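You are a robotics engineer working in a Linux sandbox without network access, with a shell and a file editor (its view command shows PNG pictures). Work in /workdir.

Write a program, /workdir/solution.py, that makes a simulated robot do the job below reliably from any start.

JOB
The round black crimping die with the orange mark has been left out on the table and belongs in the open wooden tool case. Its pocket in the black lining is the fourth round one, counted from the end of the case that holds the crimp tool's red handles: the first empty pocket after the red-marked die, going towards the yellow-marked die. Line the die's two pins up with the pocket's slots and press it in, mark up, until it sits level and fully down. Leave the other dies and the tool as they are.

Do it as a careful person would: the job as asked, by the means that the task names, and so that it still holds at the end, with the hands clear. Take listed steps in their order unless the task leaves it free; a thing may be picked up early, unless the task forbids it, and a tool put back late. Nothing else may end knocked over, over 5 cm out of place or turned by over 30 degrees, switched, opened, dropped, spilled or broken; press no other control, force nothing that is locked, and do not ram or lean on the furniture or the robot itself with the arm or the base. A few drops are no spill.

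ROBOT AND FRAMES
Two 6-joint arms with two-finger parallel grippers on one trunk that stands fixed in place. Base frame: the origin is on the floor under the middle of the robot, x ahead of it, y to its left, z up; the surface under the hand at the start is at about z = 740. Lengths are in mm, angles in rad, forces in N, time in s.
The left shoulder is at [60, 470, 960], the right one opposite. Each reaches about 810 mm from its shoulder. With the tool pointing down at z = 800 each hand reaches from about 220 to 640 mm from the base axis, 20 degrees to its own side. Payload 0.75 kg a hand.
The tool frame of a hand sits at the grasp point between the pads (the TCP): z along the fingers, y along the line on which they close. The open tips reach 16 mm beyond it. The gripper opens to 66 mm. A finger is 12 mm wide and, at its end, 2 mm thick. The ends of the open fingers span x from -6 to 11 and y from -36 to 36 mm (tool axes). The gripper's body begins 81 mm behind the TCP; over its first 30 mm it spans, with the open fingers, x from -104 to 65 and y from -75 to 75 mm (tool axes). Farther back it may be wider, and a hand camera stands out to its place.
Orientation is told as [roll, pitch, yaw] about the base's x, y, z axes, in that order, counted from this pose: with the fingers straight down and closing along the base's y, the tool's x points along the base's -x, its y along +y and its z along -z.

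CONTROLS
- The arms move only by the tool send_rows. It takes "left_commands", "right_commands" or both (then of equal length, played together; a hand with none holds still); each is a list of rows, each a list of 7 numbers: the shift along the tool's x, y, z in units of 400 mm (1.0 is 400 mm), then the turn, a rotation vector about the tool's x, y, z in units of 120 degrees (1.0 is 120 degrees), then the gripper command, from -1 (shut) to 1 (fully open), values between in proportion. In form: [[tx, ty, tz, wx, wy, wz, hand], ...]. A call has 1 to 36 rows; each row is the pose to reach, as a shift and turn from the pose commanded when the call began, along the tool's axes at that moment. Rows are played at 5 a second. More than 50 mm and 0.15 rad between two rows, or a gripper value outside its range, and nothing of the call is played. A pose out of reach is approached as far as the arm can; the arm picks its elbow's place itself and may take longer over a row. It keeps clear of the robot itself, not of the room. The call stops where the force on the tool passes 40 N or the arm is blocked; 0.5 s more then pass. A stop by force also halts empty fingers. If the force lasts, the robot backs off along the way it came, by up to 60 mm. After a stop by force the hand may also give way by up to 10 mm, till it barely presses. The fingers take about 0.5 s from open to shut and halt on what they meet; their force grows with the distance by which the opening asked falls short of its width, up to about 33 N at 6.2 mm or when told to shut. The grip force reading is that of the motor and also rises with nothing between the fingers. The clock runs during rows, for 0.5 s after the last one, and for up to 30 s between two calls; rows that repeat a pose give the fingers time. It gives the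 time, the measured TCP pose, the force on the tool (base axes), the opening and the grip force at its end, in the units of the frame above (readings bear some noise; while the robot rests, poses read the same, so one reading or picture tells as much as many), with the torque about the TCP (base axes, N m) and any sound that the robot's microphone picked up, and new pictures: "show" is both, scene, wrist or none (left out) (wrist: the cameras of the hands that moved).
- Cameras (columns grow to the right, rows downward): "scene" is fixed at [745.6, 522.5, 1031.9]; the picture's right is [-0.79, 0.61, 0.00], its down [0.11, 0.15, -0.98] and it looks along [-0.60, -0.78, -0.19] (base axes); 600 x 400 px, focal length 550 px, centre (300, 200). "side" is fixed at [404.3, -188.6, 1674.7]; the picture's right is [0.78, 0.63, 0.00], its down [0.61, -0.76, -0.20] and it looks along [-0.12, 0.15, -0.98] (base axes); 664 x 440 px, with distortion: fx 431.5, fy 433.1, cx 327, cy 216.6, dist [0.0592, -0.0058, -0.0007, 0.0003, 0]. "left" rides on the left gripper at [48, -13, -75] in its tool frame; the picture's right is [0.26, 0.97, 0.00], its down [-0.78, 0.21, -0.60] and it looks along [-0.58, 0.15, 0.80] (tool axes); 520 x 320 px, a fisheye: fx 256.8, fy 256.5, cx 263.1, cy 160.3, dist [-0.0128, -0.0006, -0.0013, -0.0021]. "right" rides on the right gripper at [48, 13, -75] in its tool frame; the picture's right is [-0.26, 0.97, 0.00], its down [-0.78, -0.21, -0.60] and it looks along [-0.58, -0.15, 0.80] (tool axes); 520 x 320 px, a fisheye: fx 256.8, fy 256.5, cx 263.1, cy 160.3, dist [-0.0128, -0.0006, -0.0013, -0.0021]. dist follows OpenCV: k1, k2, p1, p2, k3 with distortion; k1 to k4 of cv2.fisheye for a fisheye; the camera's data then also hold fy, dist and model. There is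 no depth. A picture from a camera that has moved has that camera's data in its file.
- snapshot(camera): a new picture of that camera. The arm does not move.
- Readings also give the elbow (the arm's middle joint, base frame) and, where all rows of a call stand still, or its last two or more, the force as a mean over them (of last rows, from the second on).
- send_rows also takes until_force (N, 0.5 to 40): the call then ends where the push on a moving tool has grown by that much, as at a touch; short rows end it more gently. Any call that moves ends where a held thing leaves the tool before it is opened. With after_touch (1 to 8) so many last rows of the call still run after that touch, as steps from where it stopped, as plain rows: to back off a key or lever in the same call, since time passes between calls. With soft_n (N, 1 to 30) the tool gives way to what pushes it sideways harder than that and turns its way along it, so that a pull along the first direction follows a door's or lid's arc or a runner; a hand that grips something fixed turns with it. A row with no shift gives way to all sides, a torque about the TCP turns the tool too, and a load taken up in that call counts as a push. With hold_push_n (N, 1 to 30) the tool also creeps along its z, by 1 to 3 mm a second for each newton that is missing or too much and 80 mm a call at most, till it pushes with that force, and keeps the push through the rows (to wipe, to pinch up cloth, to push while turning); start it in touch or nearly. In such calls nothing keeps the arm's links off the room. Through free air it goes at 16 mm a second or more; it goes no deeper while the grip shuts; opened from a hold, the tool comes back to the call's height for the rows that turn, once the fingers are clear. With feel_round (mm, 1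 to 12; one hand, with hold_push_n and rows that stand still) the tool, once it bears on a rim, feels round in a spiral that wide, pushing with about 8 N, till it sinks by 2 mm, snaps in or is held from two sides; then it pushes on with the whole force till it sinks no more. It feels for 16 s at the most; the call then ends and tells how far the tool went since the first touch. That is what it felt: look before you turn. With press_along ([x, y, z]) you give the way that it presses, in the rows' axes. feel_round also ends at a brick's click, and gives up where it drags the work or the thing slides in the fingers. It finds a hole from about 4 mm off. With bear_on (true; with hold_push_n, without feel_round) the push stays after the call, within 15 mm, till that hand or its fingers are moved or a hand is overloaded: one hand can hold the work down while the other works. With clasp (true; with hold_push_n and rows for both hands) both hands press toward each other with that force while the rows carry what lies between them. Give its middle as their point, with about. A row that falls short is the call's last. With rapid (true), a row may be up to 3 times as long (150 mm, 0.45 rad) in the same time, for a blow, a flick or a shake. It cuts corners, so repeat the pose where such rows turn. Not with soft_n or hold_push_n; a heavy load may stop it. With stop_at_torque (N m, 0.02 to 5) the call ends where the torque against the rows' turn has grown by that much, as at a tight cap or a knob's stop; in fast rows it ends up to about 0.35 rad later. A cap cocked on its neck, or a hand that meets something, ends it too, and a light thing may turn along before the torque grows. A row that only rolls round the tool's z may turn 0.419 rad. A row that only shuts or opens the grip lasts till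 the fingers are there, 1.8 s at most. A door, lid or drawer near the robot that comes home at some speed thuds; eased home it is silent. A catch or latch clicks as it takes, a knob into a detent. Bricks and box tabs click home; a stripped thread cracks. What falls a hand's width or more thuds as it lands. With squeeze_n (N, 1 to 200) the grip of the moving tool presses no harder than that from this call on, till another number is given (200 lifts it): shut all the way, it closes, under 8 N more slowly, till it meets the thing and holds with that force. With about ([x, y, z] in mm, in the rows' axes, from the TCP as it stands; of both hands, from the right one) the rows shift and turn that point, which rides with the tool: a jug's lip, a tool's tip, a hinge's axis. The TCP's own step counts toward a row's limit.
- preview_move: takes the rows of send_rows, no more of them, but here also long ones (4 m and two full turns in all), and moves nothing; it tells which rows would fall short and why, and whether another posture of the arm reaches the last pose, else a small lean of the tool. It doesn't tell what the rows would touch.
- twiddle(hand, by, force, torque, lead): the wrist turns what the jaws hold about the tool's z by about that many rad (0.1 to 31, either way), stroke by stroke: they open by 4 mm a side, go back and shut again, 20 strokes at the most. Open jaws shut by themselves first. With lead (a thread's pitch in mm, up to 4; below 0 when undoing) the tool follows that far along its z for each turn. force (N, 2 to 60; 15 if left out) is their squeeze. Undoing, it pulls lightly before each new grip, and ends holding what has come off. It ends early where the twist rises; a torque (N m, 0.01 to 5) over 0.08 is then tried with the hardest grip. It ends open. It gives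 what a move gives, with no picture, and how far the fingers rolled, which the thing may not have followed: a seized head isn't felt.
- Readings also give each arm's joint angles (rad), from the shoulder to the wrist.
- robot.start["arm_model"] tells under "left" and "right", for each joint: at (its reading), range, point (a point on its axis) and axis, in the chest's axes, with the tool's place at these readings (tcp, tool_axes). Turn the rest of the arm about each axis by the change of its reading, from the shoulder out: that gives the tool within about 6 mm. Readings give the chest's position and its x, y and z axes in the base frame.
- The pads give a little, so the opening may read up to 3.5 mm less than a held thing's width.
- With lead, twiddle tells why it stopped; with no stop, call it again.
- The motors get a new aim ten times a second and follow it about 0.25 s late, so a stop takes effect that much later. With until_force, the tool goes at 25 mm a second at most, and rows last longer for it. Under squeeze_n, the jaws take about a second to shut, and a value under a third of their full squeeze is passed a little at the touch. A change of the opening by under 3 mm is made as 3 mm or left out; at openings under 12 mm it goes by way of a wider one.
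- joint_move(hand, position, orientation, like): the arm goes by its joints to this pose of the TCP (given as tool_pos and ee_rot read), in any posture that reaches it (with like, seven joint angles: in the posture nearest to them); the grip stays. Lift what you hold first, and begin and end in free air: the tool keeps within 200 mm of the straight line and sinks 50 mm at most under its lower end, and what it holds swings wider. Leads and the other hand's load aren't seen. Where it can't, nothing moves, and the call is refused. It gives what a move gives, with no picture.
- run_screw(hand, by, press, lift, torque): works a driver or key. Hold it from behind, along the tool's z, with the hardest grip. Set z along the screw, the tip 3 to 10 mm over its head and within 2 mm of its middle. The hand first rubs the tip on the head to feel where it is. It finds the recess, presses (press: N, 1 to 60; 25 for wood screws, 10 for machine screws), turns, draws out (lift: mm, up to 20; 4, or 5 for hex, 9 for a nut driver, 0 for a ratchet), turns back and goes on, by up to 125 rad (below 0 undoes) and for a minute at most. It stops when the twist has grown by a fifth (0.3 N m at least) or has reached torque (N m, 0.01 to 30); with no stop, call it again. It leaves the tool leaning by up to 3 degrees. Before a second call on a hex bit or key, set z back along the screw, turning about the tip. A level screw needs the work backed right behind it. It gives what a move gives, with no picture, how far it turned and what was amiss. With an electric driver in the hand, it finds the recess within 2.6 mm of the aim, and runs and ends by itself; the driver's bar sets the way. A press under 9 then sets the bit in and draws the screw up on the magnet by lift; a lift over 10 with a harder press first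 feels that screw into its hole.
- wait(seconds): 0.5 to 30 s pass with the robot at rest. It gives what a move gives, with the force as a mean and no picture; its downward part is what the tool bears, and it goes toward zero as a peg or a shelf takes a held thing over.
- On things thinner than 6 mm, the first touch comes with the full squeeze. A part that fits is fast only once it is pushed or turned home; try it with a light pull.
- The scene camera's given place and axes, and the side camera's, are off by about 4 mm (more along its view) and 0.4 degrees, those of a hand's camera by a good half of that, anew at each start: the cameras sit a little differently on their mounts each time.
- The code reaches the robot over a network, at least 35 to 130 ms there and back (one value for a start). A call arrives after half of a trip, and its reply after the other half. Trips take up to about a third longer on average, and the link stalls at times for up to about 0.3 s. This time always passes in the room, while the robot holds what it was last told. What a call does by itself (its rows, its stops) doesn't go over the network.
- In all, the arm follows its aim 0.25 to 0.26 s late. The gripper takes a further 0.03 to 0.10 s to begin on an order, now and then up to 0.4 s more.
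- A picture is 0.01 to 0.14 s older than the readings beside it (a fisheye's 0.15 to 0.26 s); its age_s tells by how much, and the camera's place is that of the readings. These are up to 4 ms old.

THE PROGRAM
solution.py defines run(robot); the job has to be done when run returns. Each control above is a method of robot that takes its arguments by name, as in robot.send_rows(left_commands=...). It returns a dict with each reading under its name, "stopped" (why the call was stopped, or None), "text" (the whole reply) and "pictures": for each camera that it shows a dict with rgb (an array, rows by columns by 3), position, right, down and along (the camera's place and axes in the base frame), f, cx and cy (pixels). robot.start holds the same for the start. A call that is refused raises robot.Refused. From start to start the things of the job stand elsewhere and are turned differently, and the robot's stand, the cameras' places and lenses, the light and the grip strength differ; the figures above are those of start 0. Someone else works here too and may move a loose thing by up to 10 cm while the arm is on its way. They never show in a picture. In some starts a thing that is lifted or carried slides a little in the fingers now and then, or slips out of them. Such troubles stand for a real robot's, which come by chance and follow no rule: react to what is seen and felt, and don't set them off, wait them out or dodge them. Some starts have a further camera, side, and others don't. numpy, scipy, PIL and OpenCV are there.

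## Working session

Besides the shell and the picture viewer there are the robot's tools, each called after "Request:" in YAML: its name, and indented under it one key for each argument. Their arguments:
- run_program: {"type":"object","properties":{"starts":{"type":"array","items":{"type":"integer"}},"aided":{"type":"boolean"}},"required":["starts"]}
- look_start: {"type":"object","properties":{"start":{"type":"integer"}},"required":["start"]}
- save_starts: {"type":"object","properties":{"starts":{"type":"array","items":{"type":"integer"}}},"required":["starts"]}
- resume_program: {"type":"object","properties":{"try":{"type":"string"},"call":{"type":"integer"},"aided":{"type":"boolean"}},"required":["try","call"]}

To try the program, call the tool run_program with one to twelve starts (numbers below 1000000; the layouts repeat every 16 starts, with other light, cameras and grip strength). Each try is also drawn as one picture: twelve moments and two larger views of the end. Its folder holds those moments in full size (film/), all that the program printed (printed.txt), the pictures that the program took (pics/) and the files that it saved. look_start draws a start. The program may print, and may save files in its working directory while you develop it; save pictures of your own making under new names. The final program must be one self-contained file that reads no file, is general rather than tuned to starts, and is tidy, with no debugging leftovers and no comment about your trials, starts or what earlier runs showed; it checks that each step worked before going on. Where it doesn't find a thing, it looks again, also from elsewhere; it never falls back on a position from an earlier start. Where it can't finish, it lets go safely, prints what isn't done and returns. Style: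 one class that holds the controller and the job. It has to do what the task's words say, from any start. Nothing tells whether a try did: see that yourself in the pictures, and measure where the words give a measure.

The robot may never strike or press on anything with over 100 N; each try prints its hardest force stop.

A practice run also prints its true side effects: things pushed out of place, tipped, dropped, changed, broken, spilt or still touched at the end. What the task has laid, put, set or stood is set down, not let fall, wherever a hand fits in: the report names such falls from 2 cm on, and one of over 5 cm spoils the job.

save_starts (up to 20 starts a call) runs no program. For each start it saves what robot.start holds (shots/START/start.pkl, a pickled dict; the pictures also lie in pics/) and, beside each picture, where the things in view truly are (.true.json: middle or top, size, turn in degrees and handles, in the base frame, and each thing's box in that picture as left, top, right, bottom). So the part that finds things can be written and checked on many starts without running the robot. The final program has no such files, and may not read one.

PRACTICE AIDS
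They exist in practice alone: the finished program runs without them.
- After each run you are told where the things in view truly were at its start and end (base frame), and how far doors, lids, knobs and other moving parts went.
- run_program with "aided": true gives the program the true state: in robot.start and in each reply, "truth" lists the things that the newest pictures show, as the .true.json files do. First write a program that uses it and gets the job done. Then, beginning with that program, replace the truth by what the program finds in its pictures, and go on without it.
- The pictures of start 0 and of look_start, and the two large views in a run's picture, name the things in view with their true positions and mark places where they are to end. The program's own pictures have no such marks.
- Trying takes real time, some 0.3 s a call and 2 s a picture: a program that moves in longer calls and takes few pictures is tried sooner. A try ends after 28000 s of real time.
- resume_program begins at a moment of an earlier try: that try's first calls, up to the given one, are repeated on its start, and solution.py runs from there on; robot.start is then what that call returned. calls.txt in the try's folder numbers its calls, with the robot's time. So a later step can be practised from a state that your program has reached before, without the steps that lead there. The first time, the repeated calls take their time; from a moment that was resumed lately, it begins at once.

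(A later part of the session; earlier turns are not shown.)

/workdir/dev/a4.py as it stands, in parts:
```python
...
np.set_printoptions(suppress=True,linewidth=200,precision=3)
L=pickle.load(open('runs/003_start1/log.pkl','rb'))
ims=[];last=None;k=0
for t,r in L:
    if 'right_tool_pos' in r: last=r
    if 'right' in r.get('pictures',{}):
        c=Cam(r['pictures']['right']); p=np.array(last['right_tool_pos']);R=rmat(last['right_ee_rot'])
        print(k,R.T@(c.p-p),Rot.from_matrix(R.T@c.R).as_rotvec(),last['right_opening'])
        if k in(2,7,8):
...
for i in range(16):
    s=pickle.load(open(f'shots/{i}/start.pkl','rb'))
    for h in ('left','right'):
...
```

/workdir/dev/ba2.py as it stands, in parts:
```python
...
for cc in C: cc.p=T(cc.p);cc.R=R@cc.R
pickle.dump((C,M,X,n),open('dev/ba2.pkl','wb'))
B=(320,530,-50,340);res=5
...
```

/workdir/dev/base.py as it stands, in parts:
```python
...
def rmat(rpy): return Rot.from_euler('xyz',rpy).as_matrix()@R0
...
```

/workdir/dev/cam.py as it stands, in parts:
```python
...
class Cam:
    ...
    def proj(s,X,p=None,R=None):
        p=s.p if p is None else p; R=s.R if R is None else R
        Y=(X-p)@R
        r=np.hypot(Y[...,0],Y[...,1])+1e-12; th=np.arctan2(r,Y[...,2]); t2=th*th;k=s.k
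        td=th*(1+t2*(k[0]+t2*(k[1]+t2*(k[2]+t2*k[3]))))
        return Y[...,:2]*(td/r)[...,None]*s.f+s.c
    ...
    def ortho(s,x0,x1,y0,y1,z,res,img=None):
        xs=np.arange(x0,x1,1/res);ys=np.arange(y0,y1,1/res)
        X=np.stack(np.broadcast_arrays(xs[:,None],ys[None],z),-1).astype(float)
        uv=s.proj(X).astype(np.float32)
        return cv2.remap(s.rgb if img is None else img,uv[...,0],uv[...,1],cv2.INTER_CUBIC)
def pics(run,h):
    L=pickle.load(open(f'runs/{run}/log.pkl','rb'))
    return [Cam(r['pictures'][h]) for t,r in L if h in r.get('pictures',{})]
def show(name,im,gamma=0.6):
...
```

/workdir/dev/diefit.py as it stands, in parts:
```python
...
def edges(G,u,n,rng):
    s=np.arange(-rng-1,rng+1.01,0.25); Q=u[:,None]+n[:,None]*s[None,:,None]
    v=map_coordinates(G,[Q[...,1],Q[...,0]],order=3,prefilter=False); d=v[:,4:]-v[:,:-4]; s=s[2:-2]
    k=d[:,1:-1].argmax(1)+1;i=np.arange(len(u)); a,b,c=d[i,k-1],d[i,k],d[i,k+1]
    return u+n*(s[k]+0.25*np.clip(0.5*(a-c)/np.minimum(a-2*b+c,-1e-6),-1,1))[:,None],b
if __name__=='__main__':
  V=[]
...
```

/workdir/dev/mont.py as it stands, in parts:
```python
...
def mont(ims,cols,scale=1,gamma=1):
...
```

View /workdir/pics/m.png

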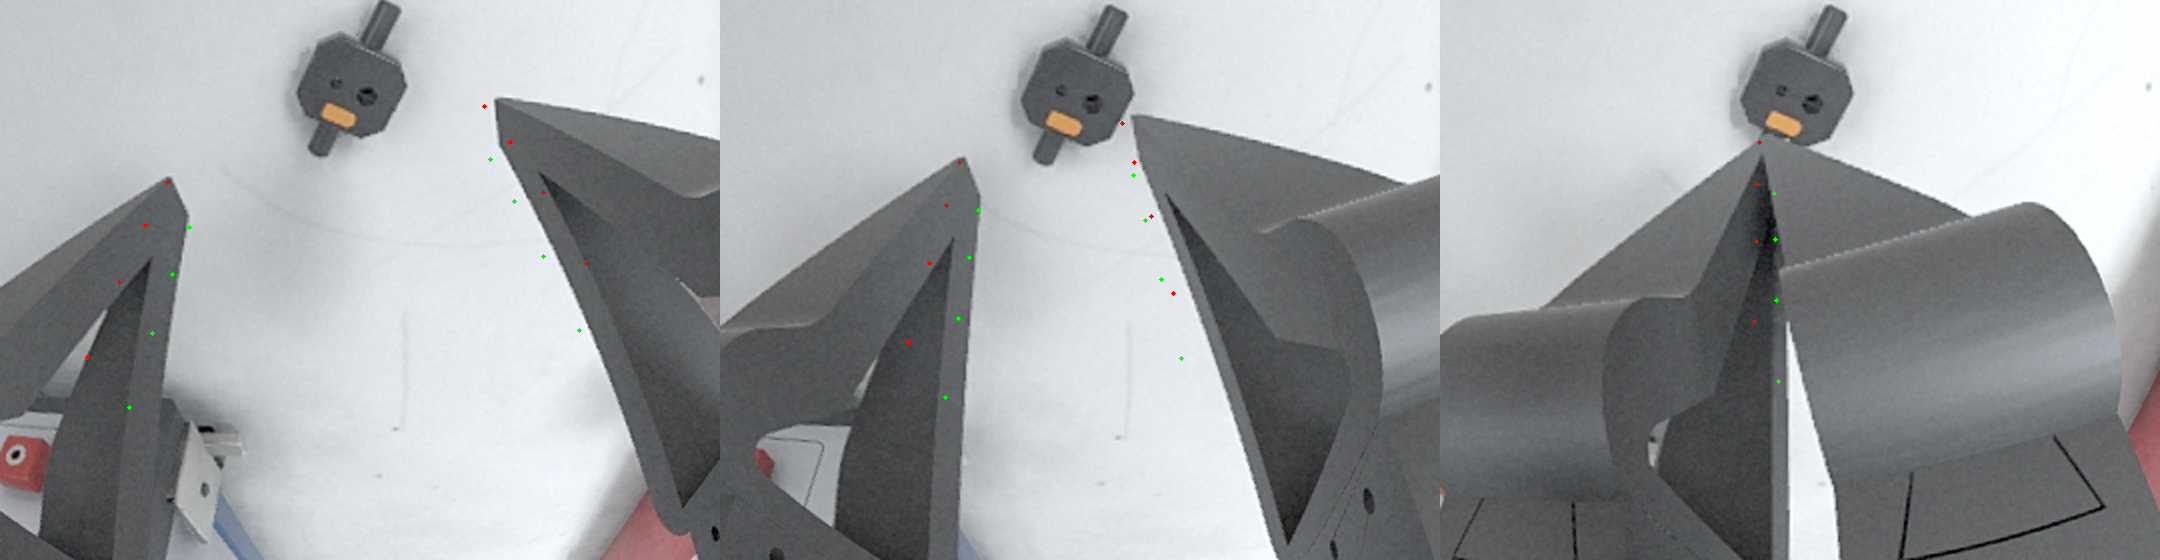

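```bash
cd /workdir; cat > dev/fingerfit.py <<'E'
import sys; sys.path.insert(0,'dev')
from cam import *; from mont import mont; from base import rmat
from diefit import edges
from scipy.optimize import least_squares
from scipy.ndimage import map_coordinates, gaussian_filter
np.set_printoptions(suppress=True,linewidth=200,precision=2)
V=[]
def add(pic,rep,h,grp):
    c=Cam(pic); p=np.array(rep[h+'_tool_pos']);R=rmat(rep[h+'_ee_rot'])
    c.p=np.array([47.7,12.6 if h=='right' else -12.6,-74.6]); c.R=R.T@c.R
    V.append((c,rep[h+'_opening'],grp,c.rgb.mean(2)))
for i in range(16):
    s=pickle.load(open(f'shots/{i}/start.pkl','rb'))
    add(s['pictures']['right'],s,'right',i); add(s['pictures']['left'],s,'left',16+i)
L=pickle.load(open('runs/003_start1/log.pkl','rb'));k=0
for t,r in L:
    if 'right_tool_pos' in r: last=r
    if 'right' in r.get('pictures',{}):
        if k in(2,3,7,8): add(r['pictures']['right'],last,'right',1)
        k+=1
# D (outer near edge), A' A (near corner), B (far corner), C (far inner edge), E(further)
g=np.array([[16,11,-12],[6.3,1.5,16],[6,0,16],[-5,0,16],[-6,3,-25.]])
segs=[(0,1,.05,.92,12),(2,3,.2,.8,5),(3,4,.08,1,14)]
def pts(g,op):
    P=[];T=[]
    for sy in (1,-1):
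        G=g*[1,sy,1]+[0,sy*op/2,0]
        for a,b,s0,s1,n in segs:
            for s in np.linspace(s0,s1,n): P.append(G[a]+(G[b]-G[a])*s);T.append((G[b]-G[a])*sy)
    P=np.array(P);T=np.array(T);return P,T/np.linalg.norm(T,axis=1)[:,None]
def norm(c,P,T):
    u=c.proj(P);d=c.proj(P+T*.1)-u;d/=np.linalg.norm(d,axis=1)[:,None]; return u,np.c_[-d[:,1],d[:,0]]
off=np.zeros((32,3))
def coarse():
  for c,op,grp,G in V[:32]:
    P,T=pts(g,op); Gs=np.log(gaussian_filter(G,1)+15); u,n=norm(c,P,T)
    O=np.stack(np.meshgrid(*[np.arange(-6,6.1,.5)]*2,np.arange(-6,6.1,1)),-1).reshape(-1,3)
    U=c.proj(P[None]+O[:,None]); f=lambda q:map_coordinates(Gs,[q[...,1],q[...,0]],order=1)
    sc=np.clip(f(U+2*n)-f(U-2*n),-.2,.5).mean(1); off[grp]=O[sc.argmax()]
g0=g.copy()
for rnd in range(3):
  coarse()
  for rng in [5,3,2]:
    E=[]
    for c,op,grp,G in V:
        P,T=pts(g,op);u,n=norm(c,P+off[grp],T); e,w=edges(G,u,n,rng); w=(w>15)*1.
        if op<5: w*=np.tile(np.arange(31)<12,2)
        E.append((e,n,w*(1 if grp!=1 else 2)))
    def f(v):
        gg=v[:15].reshape(5,3);o=v[15:].reshape(32,3)
        r=[((gg-g0)/np.array([[9,9,.01],[2,2,.3],[2,.5,.3],[2,.5,.3],[9,9,.01]])).ravel()*.3,o.ravel()/2*.3]
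        for (c,op,grp,G),(e,n,w) in zip(V,E): r.append(((c.proj(pts(gg,op)[0]+o[grp])-e)*n).sum(1)*w+.4*w)
        return np.concatenate(r)
    r=least_squares(f,np.r_[g.ravel(),off.ravel()],loss='cauchy',f_scale=.5,max_nfev=8); g=r.x[:15].reshape(5,3);off=r.x[15:].reshape(32,3)
  print(g.tolist(),np.median(abs(r.fun[r.fun!=0])))
print(off.T,off.mean(0),off.std(0),[int(e[2].astype(bool).sum()) for e in E])
ims=[]
for c,op,grp,G in [V[i] for i in (0,4,5,13,34,35)]:
    im=cv2.resize((255*(c.rgb[60:220,120:420]/255)**.55).astype(np.uint8),None,fx=2,fy=2,interpolation=cv2.INTER_CUBIC)[...,::-1].copy()
    for u in (c.proj(pts(g,op)[0]+off[grp])-[120,60]+.5)*2: cv2.circle(im,tuple(u.astype(int)),1,(0,0,255),-1)
    ims.append(im)
cv2.imwrite('pics/m.png',mont(ims,3))
E
time python3 dev/fingerfit.py
```

```text
[[13.7082217264223, 13.474678468793002, -11.999862826512528], [7.616834214981643, 2.6716173063453375, 16.102578962743983], [6.002672309571443, -0.10258493794377985, 15.439375890678853], [-1.3738980014734432, -0.11647413835432202, 15.30223439733096], [-16.279515629756883, 4.0528948378165195, -24.999981242955243]] 0.19000230749728295
[[13.680884721733898, 14.586850398856757, -11.999999338615282], [7.997503975364755, 2.4211347539693766, 16.01875544833459], [5.992552116189614, 0.00683883374479987, 16.020653091980307], [-1.262210188210776, -0.07397884687201169, 15.823998884976158], [-16.254659031153988, 4.096784021797038, -25.000010120232623]] 0.17767810594067077
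[[13.718972426548508, 14.49309712821386, -11.999997444843949], [7.979541232584546, 2.522701209912862, 16.047931131817467], [6.011435580674735, 0.033360887375339154, 15.800371246460466], [-1.1475100657790478, -0.06535064313783291, 15.56333155367705], [-15.986705963621038, 4.041185900941552, -24.999989256868208]] 0.18073411269054113
[[-2.53 -0.67  2.02  1.45 -0.81  2.09  1.76 -0.35  1.75  1.63  1.37 -0.75 -1.18 -1.28 -1.32 -1.39  0.52  1.44  3.49  0.87 -3.97 -0.46  0.53  2.94  1.    3.16  0.2   2.03  0.26  1.21  2.06 -1.45]
 [ 2.7   1.99  0.06 -3.78 -0.74  2.14 -1.11 -0.89 -1.35  0.96  0.73  1.79 -1.49 -1.49 -0.65 -0.23  1.17  0.44 -2.02  1.96  0.43 -0.86  0.3  -3.64 -4.14 -2.11 -3.66  0.07 -3.73 -0.53 -0.29 -3.17]
 [ 4.36 -1.28 -0.02 -2.02 -1.9  -3.58 -1.38  1.11  1.9  -0.97 -0.23 -0.85 -0.36 -0.32 -1.34  2.2   0.98  0.13 -2.14 -1.09  3.94 -0.56  2.3   0.15 -4.86 -5.62 -3.53 -3.12 -2.31 -1.47 -1.82  1.04]] [ 0.49 -0.66 -0.71] [1.69 1.88 2.22] [60, 39, 57, 29, 54, 33, 57, 50, 53, 42, 47, 39, 61, 52, 57, 43, 57, 23, 61, 16, 53, 23, 41, 38, 47, 21, 54, 38, 58, 45, 50, 47, 60, 62, 62, 22]
real	1m3.213s
user	1m7.935s
sys	0m0.304s
```

View /workdir/pics/m.png

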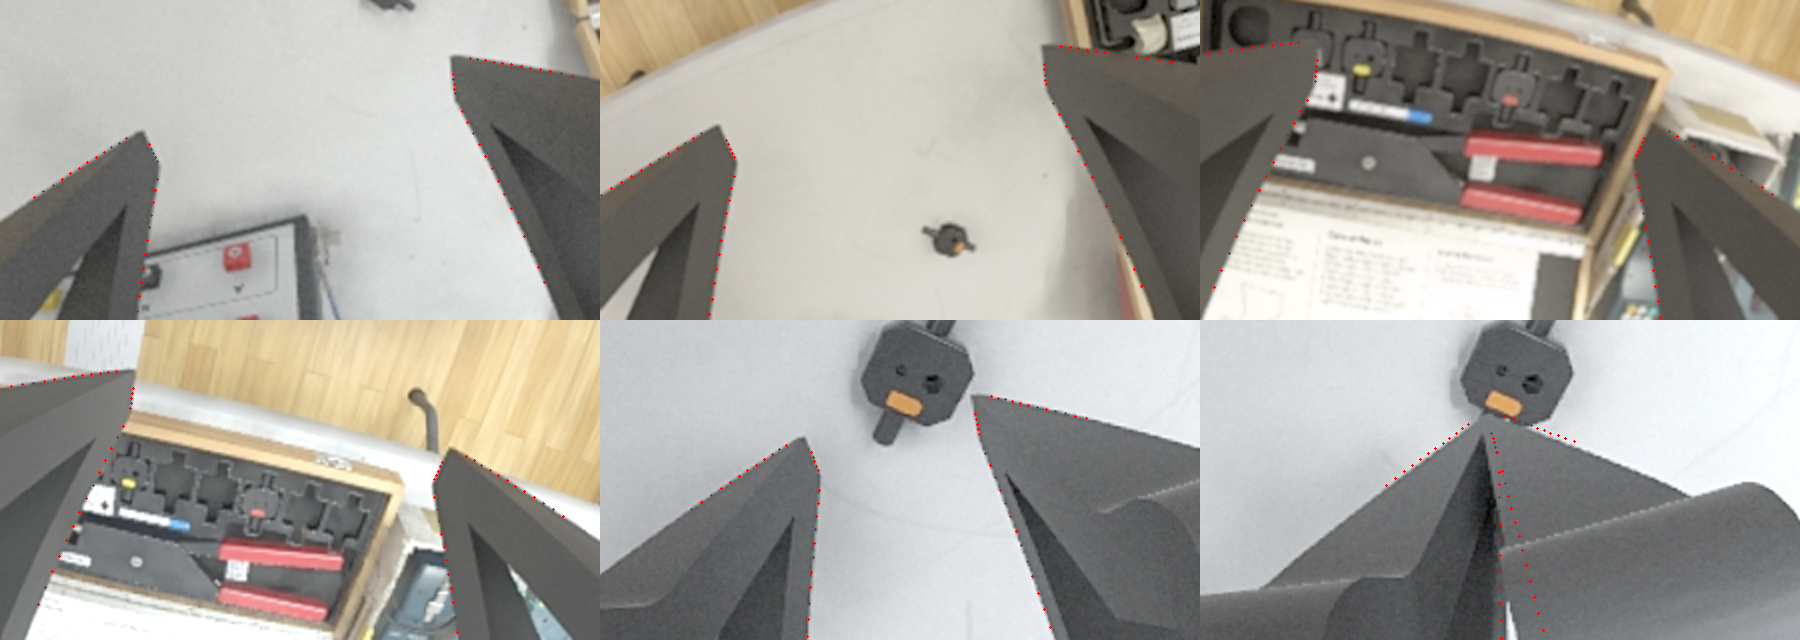

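```bash
cd /workdir; cat > dev/ba3.py <<'E'
import sys; sys.path.insert(0,'dev')
from cam import *
C,M,X,n=pickle.load(open('dev/ba2.pkl','rb'))
R=Rot.from_euler('z',0.95,degrees=True).as_matrix(); o=np.array([384.6,172.8,762])
for cc in C: cc.p=R@(cc.p-o);cc.R=R@cc.R
pickle.dump((C,M),open('dev/ba3.pkl','wb'))
def mosaic(C,M,B,res,z=0,pw=3):
    S=[]
    for cc,m in zip(C,M):
        o=cc.ortho(*B,z,res).astype(np.float32); mm=cv2.erode(cc.ortho(*B,z,res,m),np.ones((15,15)))>200
        xs=np.arange(B[0],B[1],1/res);ys=np.arange(B[2],B[3],1/res)
        d2=(xs[:,None]-cc.p[0])**2+(ys[None]-cc.p[1])**2+(cc.p[2])**2
        S.append((o,mm*(1e4/d2)**pw))
    W=sum(s[1] for s in S);O=sum(s[0]*s[1][...,None] for s in S)/(W[...,None]+1e-12)
    O=(255*(O.clip(0,255)/255)**0.55).astype(np.uint8)
    for x in range(int(np.ceil(B[0]/10))*10,B[1],10): O[(x-B[0])*res,::6]=(0,255,0); cv2.putText(O,str(x),(0,(x-B[0])*res),0,.45,(0,255,255))
    for y in range(int(np.ceil(B[2]/10))*10,B[3],10): O[::6,(y-B[2])*res]=(0,255,0); cv2.putText(O,str(y),((y-B[2])*res,12),0,.45,(0,255,255))
    return O
if __name__=='__main__':
    cv2.imwrite('pics/m.png',mosaic(C,M,(-60,50,-140,60),9)[...,::-1])
E
python3 dev/ba3.py
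```

```text
(no output)
```

View /workdir/pics/m.png

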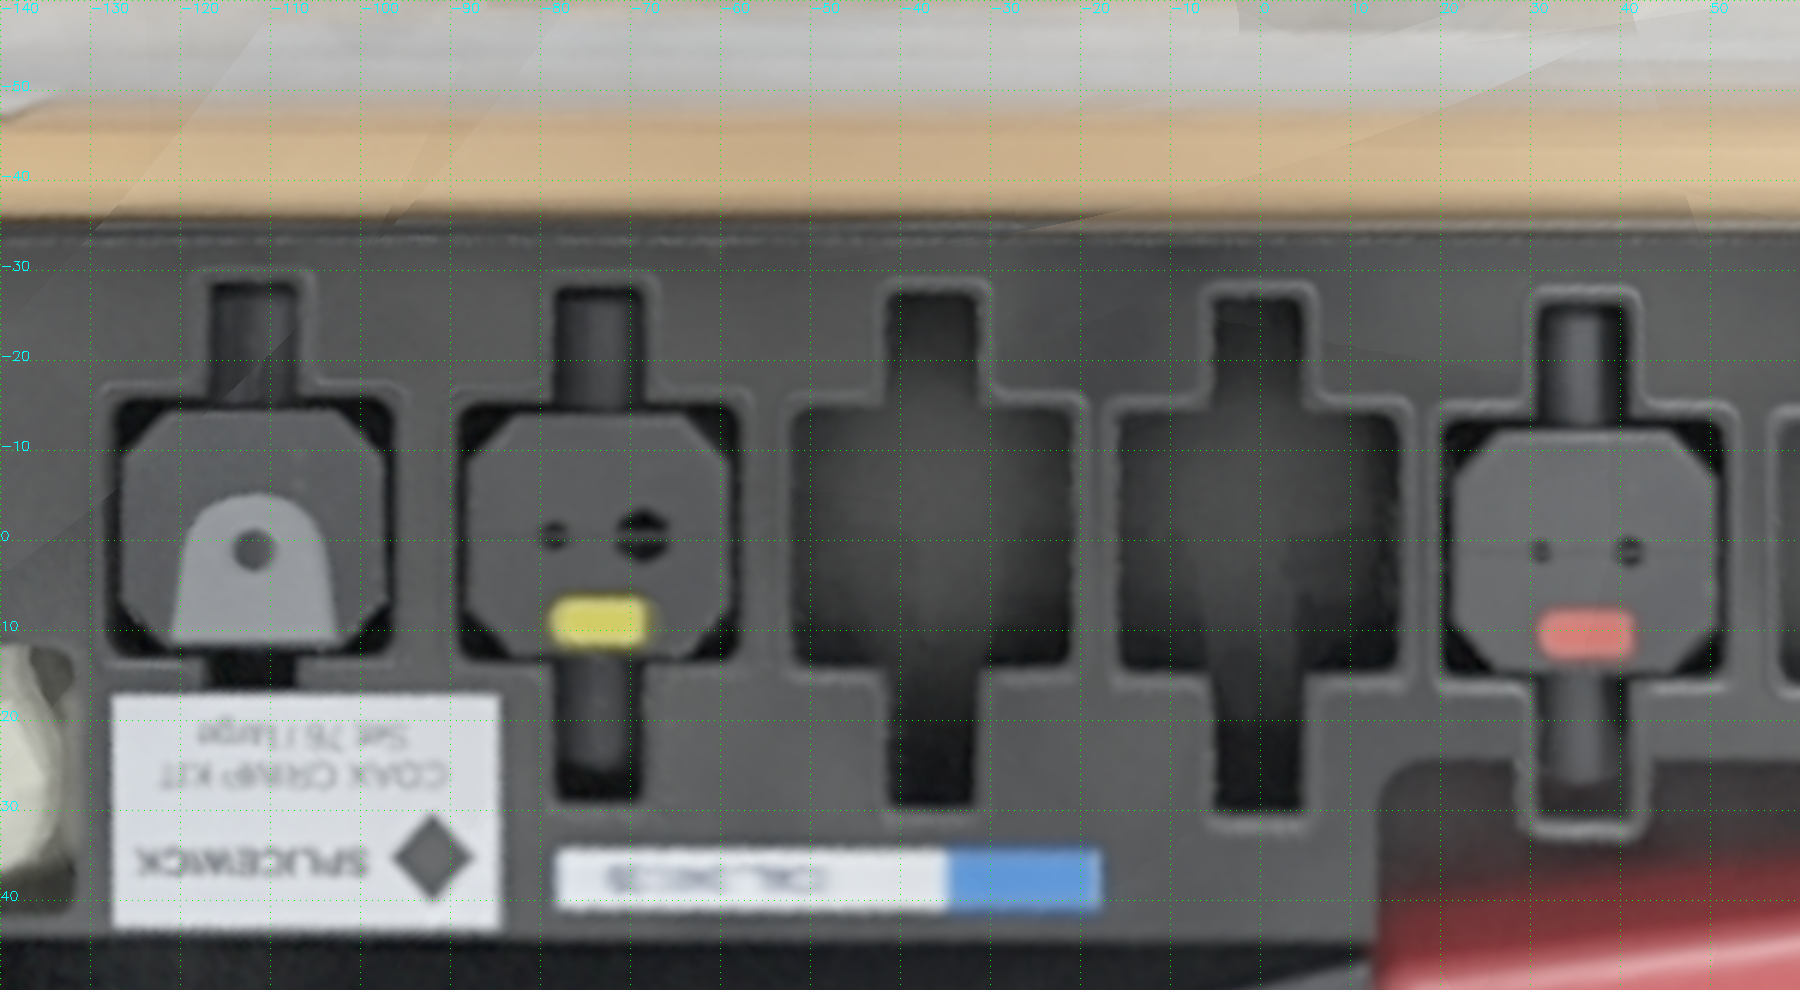

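```bash
cd /workdir; cat > dev/casefit.py <<'E'
import sys; sys.path.insert(0,'dev')
from cam import *; from mont import mont
from diefit import edges
from scipy.optimize import least_squares
from scipy.sparse import lil_matrix
np.set_printoptions(suppress=True,linewidth=200,precision=2)
G0=dict(zl=0,zp=0.3,zm=1.1,zw=8,zb=-22,wi=-36,wo=-46,ye0=-213,ye1=147,yi0=-203,yi1=137,
 la0=17.5,la1=43.5,lb0=-129,lb1=-85.5,na0=34.5,na1=41.5,nb0=-79,nb1=-18,
 yx=9.4,yy=-74.3,rx=10.3,ry=36.6,mw=2.5,ml=5.2,back=44.7,hw=16.1,hl=14.6,sw=5,s0=-27.7,s1=30.2)
for i,y in enumerate([111.5,74.6,36.6,0,-37,-74.6,-113]): G0[f'py{i}']=y;G0[f'px{i}']=0.
names=list(G0)
def segs(g):
    S=[] # axis(0: x const,1: y const), pos, from,to,z,bright side sign,channel,tag
    def rect(x0,x1,y0,y1,z,s,m,tag):
        S.extend([(0,x0,y0+m,y1-m,z,s,0,tag),(0,x1,y0+m,y1-m,z,-s,0,tag),(1,y0,x0+m,x1-m,z,s,0,tag),(1,y1,x0+m,x1-m,z,-s,0,tag)])
    rect(g['la0'],g['la1'],g['lb0'],g['lb1'],g['zl'],1,1.5,'label')
    rect(g['na0'],g['na1'],g['nb0'],g['nb1'],g['zl'],1,1.5,'narrow')
    for x,y in (('yx','yy'),('rx','ry')): rect(g[x]-g['mw'],g[x]+g['mw'],g[y]-g['ml'],g[y]+g['ml'],g['zm'],1,1.5,x)
    S.append((0,g['wi'],-190,130,g['zw'],-1,0,'wi'))
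    S.append((0,g['wo'],-120,60,g['zb'],1,1,'wo'))
    S.append((1,g['ye0'],-35,110,g['zw'],1,1,'e0')); S.append((1,g['ye1'],-35,110,g['zw'],-1,1,'e1'))
    S.append((0,g['back'],-75,5,g['zl'],-1,0,'back'))
    for i in range(7):
        x,y=g[f'px{i}'],g[f'py{i}'];z=g['zp'];t=f'p{i}'
        S.append((0,x+g['s0'],y-2.5,y+2.5,z,-1,0,t))
        if i in(3,4,5): S.append((0,x+g['s1'],y-2.5,y+2.5,z,1,0,t))
        for s in(-1,1):
            if i in (0,1,3,4):
                S.append((1,y+s*g['hw'],x-11,x+11,z,s,0,t))
                S.append((1,y+s*g['sw'],x-25,x-17,z,s,0,t))
                if i in(3,4): S.append((1,y+s*g['sw'],x+17,x+27,z,s,0,t))
                for e in(-1,1): S.append((0,x+e*g['hl'],y+s*7.5,y+s*13,z,e,0,t))
    return S
NP=[max(2,int(abs(s[3]-s[2])/(2.5 if abs(s[3]-s[2])<50 else 6))+1) for s in segs(G0)]
def pts(g):
    P=[];N=[];K=[];T=[]
    for (ax,pos,a,b,z,s,ch,tag),n in zip(segs(g),NP):
        p=np.zeros((n,3));p[:,ax]=pos;p[:,1-ax]=np.linspace(a,b,n);p[:,2]=z;P.append(p);q=np.zeros((n,3));q[:,ax]=s;N.append(q);K+=[ch]*n;T+=[tag]*n
    return np.vstack(P),np.vstack(N),np.array(K),np.array(T)
def norm(c,P,N):
    u=c.proj(P);d=c.proj(P+np.cross(N,[0,0,.1]))-u;d/=np.linalg.norm(d,axis=1)[:,None];n=np.c_[-d[:,1],d[:,0]]
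    return u,n*np.sign(((c.proj(P+N*.1)-u)*n).sum(1))[:,None]
if __name__=='__main__':
  C,M=pickle.load(open('dev/ba3.pkl','rb'))
  R=Rot.from_euler('z',-0.5,degrees=True).as_matrix()
  for c in C: c.p=R@c.p*1.012;c.R=R@c.R
  g=dict(G0); nc=len(C); ng=len(names)
  sig=np.array([dict(zl=1e-3,py3=1e-3,px3=1e-3,zb=.01,zw=1,ye0=5,ye1=5).get(n,2) for n in names])
  for rng in [4,3,2,2,1.5]:
    P,N,K,T=pts(g);E=[]
    for c,m in zip(C,M):
        f=c.rgb.astype(float); u,n=norm(c,P,N)
        ok=(u[:,0]>5)&(u[:,0]<514)&(u[:,1]>4)&(u[:,1]<315)&(np.linalg.norm(u-c.c,axis=1)<250); ui=np.clip(u.astype(int),0,[519,319]); ok&=m[ui[:,1],ui[:,0]]>0
        ok&=~((T=='wi')&(c.p[0]>-38))&~((T=='wo')&(c.p[0]>-50))&~((T=='e0')&(c.p[1]<-200))&~((T=='e1')&(c.p[1]>135))
        e0,w0=edges(f.mean(2),u,n,rng);e1,w1=edges(f[...,0]-f[...,2],u,n,rng)
        e=np.where(K[:,None]==0,e0,e1);w=np.where(K==0,w0,w1); ok&=w>3
        E.append((ok,e[ok],n[ok],np.minimum(1,w[ok]/15)**.5))
    v0=np.array([g[n] for n in names]);vi=np.array([G0[n] for n in names])
    def fn(v):
        gg=dict(zip(names,v0+v[:ng]));P=pts(gg)[0];r=[]
        for i,(c,(ok,e,n,w)) in enumerate(zip(C,E)):
            d=v[ng+6*i:ng+6*i+6]
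            r.append((((c.proj(P[ok],c.p+d[:3],Rot.from_rotvec(d[3:]/100).as_matrix()@c.R)-e)*n).sum(1)-.25)*w)
        return np.concatenate(r+[(v0+v[:ng]-vi)/sig*.3,[(gg['ye1']-gg['ye0']-360)*3]])
    r=least_squares(fn,np.zeros(ng+6*nc),loss='cauchy',f_scale=.4,max_nfev=8)
    g=dict(zip(names,v0+r.x[:ng]))
    for i,c in enumerate(C):
        d=r.x[ng+6*i:ng+6*i+6];c.p=c.p+d[:3];c.R=Rot.from_rotvec(d[3:]/100).as_matrix()@c.R
    print(np.median(abs(r.fun)))
  print({k:round(float(v),2) for k,v in g.items()})
  P,N,K,T=pts(g);sid=np.repeat(np.arange(len(NP)),NP);res=[[] for _ in NP]
  for c,(ok,e,n,w) in zip(C,E):
    d=((e-c.proj(P[ok]))*n).sum(1)+.25; sc=((c.proj(P[ok]+N[ok]*.1)-c.proj(P[ok]))*n).sum(1)*10
    for s,x in zip(sid[ok],d/sc): res[s].append(x)
  print(' '.join(f"{s[7]}:{'xy'[s[0]]}{s[1]:.0f}:{np.median(r)*s[5]:+.2f}/{np.median(abs(r-np.median(r))):.2f}" for s,r in zip(segs(g),map(np.array,res)) if len(r)))
  pickle.dump((C,M,g),open('dev/case.pkl','wb'))
E
time python3 dev/casefit.py
```

```text
0.20731523655084555
0.12812514587746762
0.12353778040068042
0.12456605558084333
0.12259047069388312
{'zl': 0.0, 'zp': -0.58, 'zm': 0.76, 'zw': 6.91, 'zb': -22.0, 'wi': -38.92, 'wo': -47.43, 'ye0': -212.41, 'ye1': 147.59, 'yi0': -203.0, 'yi1': 137.0, 'la0': 17.35, 'la1': 43.42, 'lb0': -129.2, 'lb1': -86.3, 'na0': 34.86, 'na1': 40.99, 'nb0': -79.15, 'nb1': -18.18, 'yx': 8.48, 'yy': -74.62, 'rx': 9.8, 'ry': 36.57, 'mw': 2.3, 'ml': 4.92, 'back': 44.43, 'hw': 16.35, 'hl': 15.26, 'sw': 5.56, 's0': -28.17, 's1': 31.15, 'py0': 111.35, 'px0': 1.74, 'py1': 74.67, 'px1': 1.18, 'py2': 36.61, 'px2': 0.41, 'py3': 0.0, 'px3': 0.0, 'py4': -36.91, 'px4': -0.54, 'py5': -74.61, 'px5': -1.02, 'py6': -112.99, 'px6': -1.62}
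label:x17:+0.00/0.06 label:x43:-0.00/0.07 label:y-129:+0.00/0.07 label:y-86:-0.00/0.08 narrow:x35:-0.00/0.08 narrow:x41:+0.01/0.09 narrow:y-79:-0.02/0.03 narrow:y-18:-0.03/0.11 yx:x6:-0.01/0.04 yx:x11:-0.00/0.09 yx:y-80:-0.02/0.06 yx:y-70:+0.01/0.08 rx:x8:+0.03/0.12 rx:x12:+0.00/0.16 rx:y32:-0.00/0.11 rx:y41:-0.05/0.09 wi:x-39:-0.00/0.06 wo:x-47:-0.00/0.07 e0:y-212:-0.01/0.10 e1:y148:+0.01/0.12 back:x44:-0.02/0.15 p0:x-26:+0.04/0.11 p0:y95:-0.05/0.11 p0:y106:-0.01/0.14 p0:x-14:-0.17/0.15 p0:x17:+0.03/0.07 p0:y128:-0.01/0.10 p0:y117:+0.05/0.09 p0:x-14:+0.18/0.15 p0:x17:-0.04/0.10 p1:x-27:-0.04/0.17 p1:y58:-0.04/0.10 p1:y69:-0.02/0.11 p1:x-14:-0.14/0.17 p1:x16:+0.08/0.11 p1:y91:+0.02/0.13 p1:y80:+0.13/0.11 p1:x-14:+0.16/0.14 p1:x16:-0.01/0.13 p2:x-28:+0.07/0.22 p3:x-28:-0.09/0.15 p3:x31:+0.11/0.12 p3:y-16:-0.01/0.17 p3:y-6:+0.01/0.18 p3:y-6:+0.02/0.20 p3:x-15:-0.00/0.20 p3:x15:-0.02/0.08 p3:y16:-0.01/0.12 p3:y6:+0.10/0.15 p3:y6:-0.15/0.17 p3:x-15:-0.00/0.17 p3:x15:+0.01/0.08 p4:x-29:+0.05/0.13 p4:x31:-0.01/0.08 p4:y-53:-0.01/0.13 p4:y-42:+0.03/0.16 p4:y-42:+0.04/0.20 p4:x-16:+0.08/0.18 p4:x15:-0.03/0.08 p4:y-21:-0.03/0.21 p4:y-31:+0.15/0.14 p4:y-31:-0.10/0.18 p4:x-16:-0.03/0.18 p4:x15:-0.07/0.09 p5:x-29:+0.06/0.10 p5:x30:-0.10/0.15 p6:x-30:-0.03/0.12
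real	0m14.569s
user	0m21.888s
sys	0m0.219s
```

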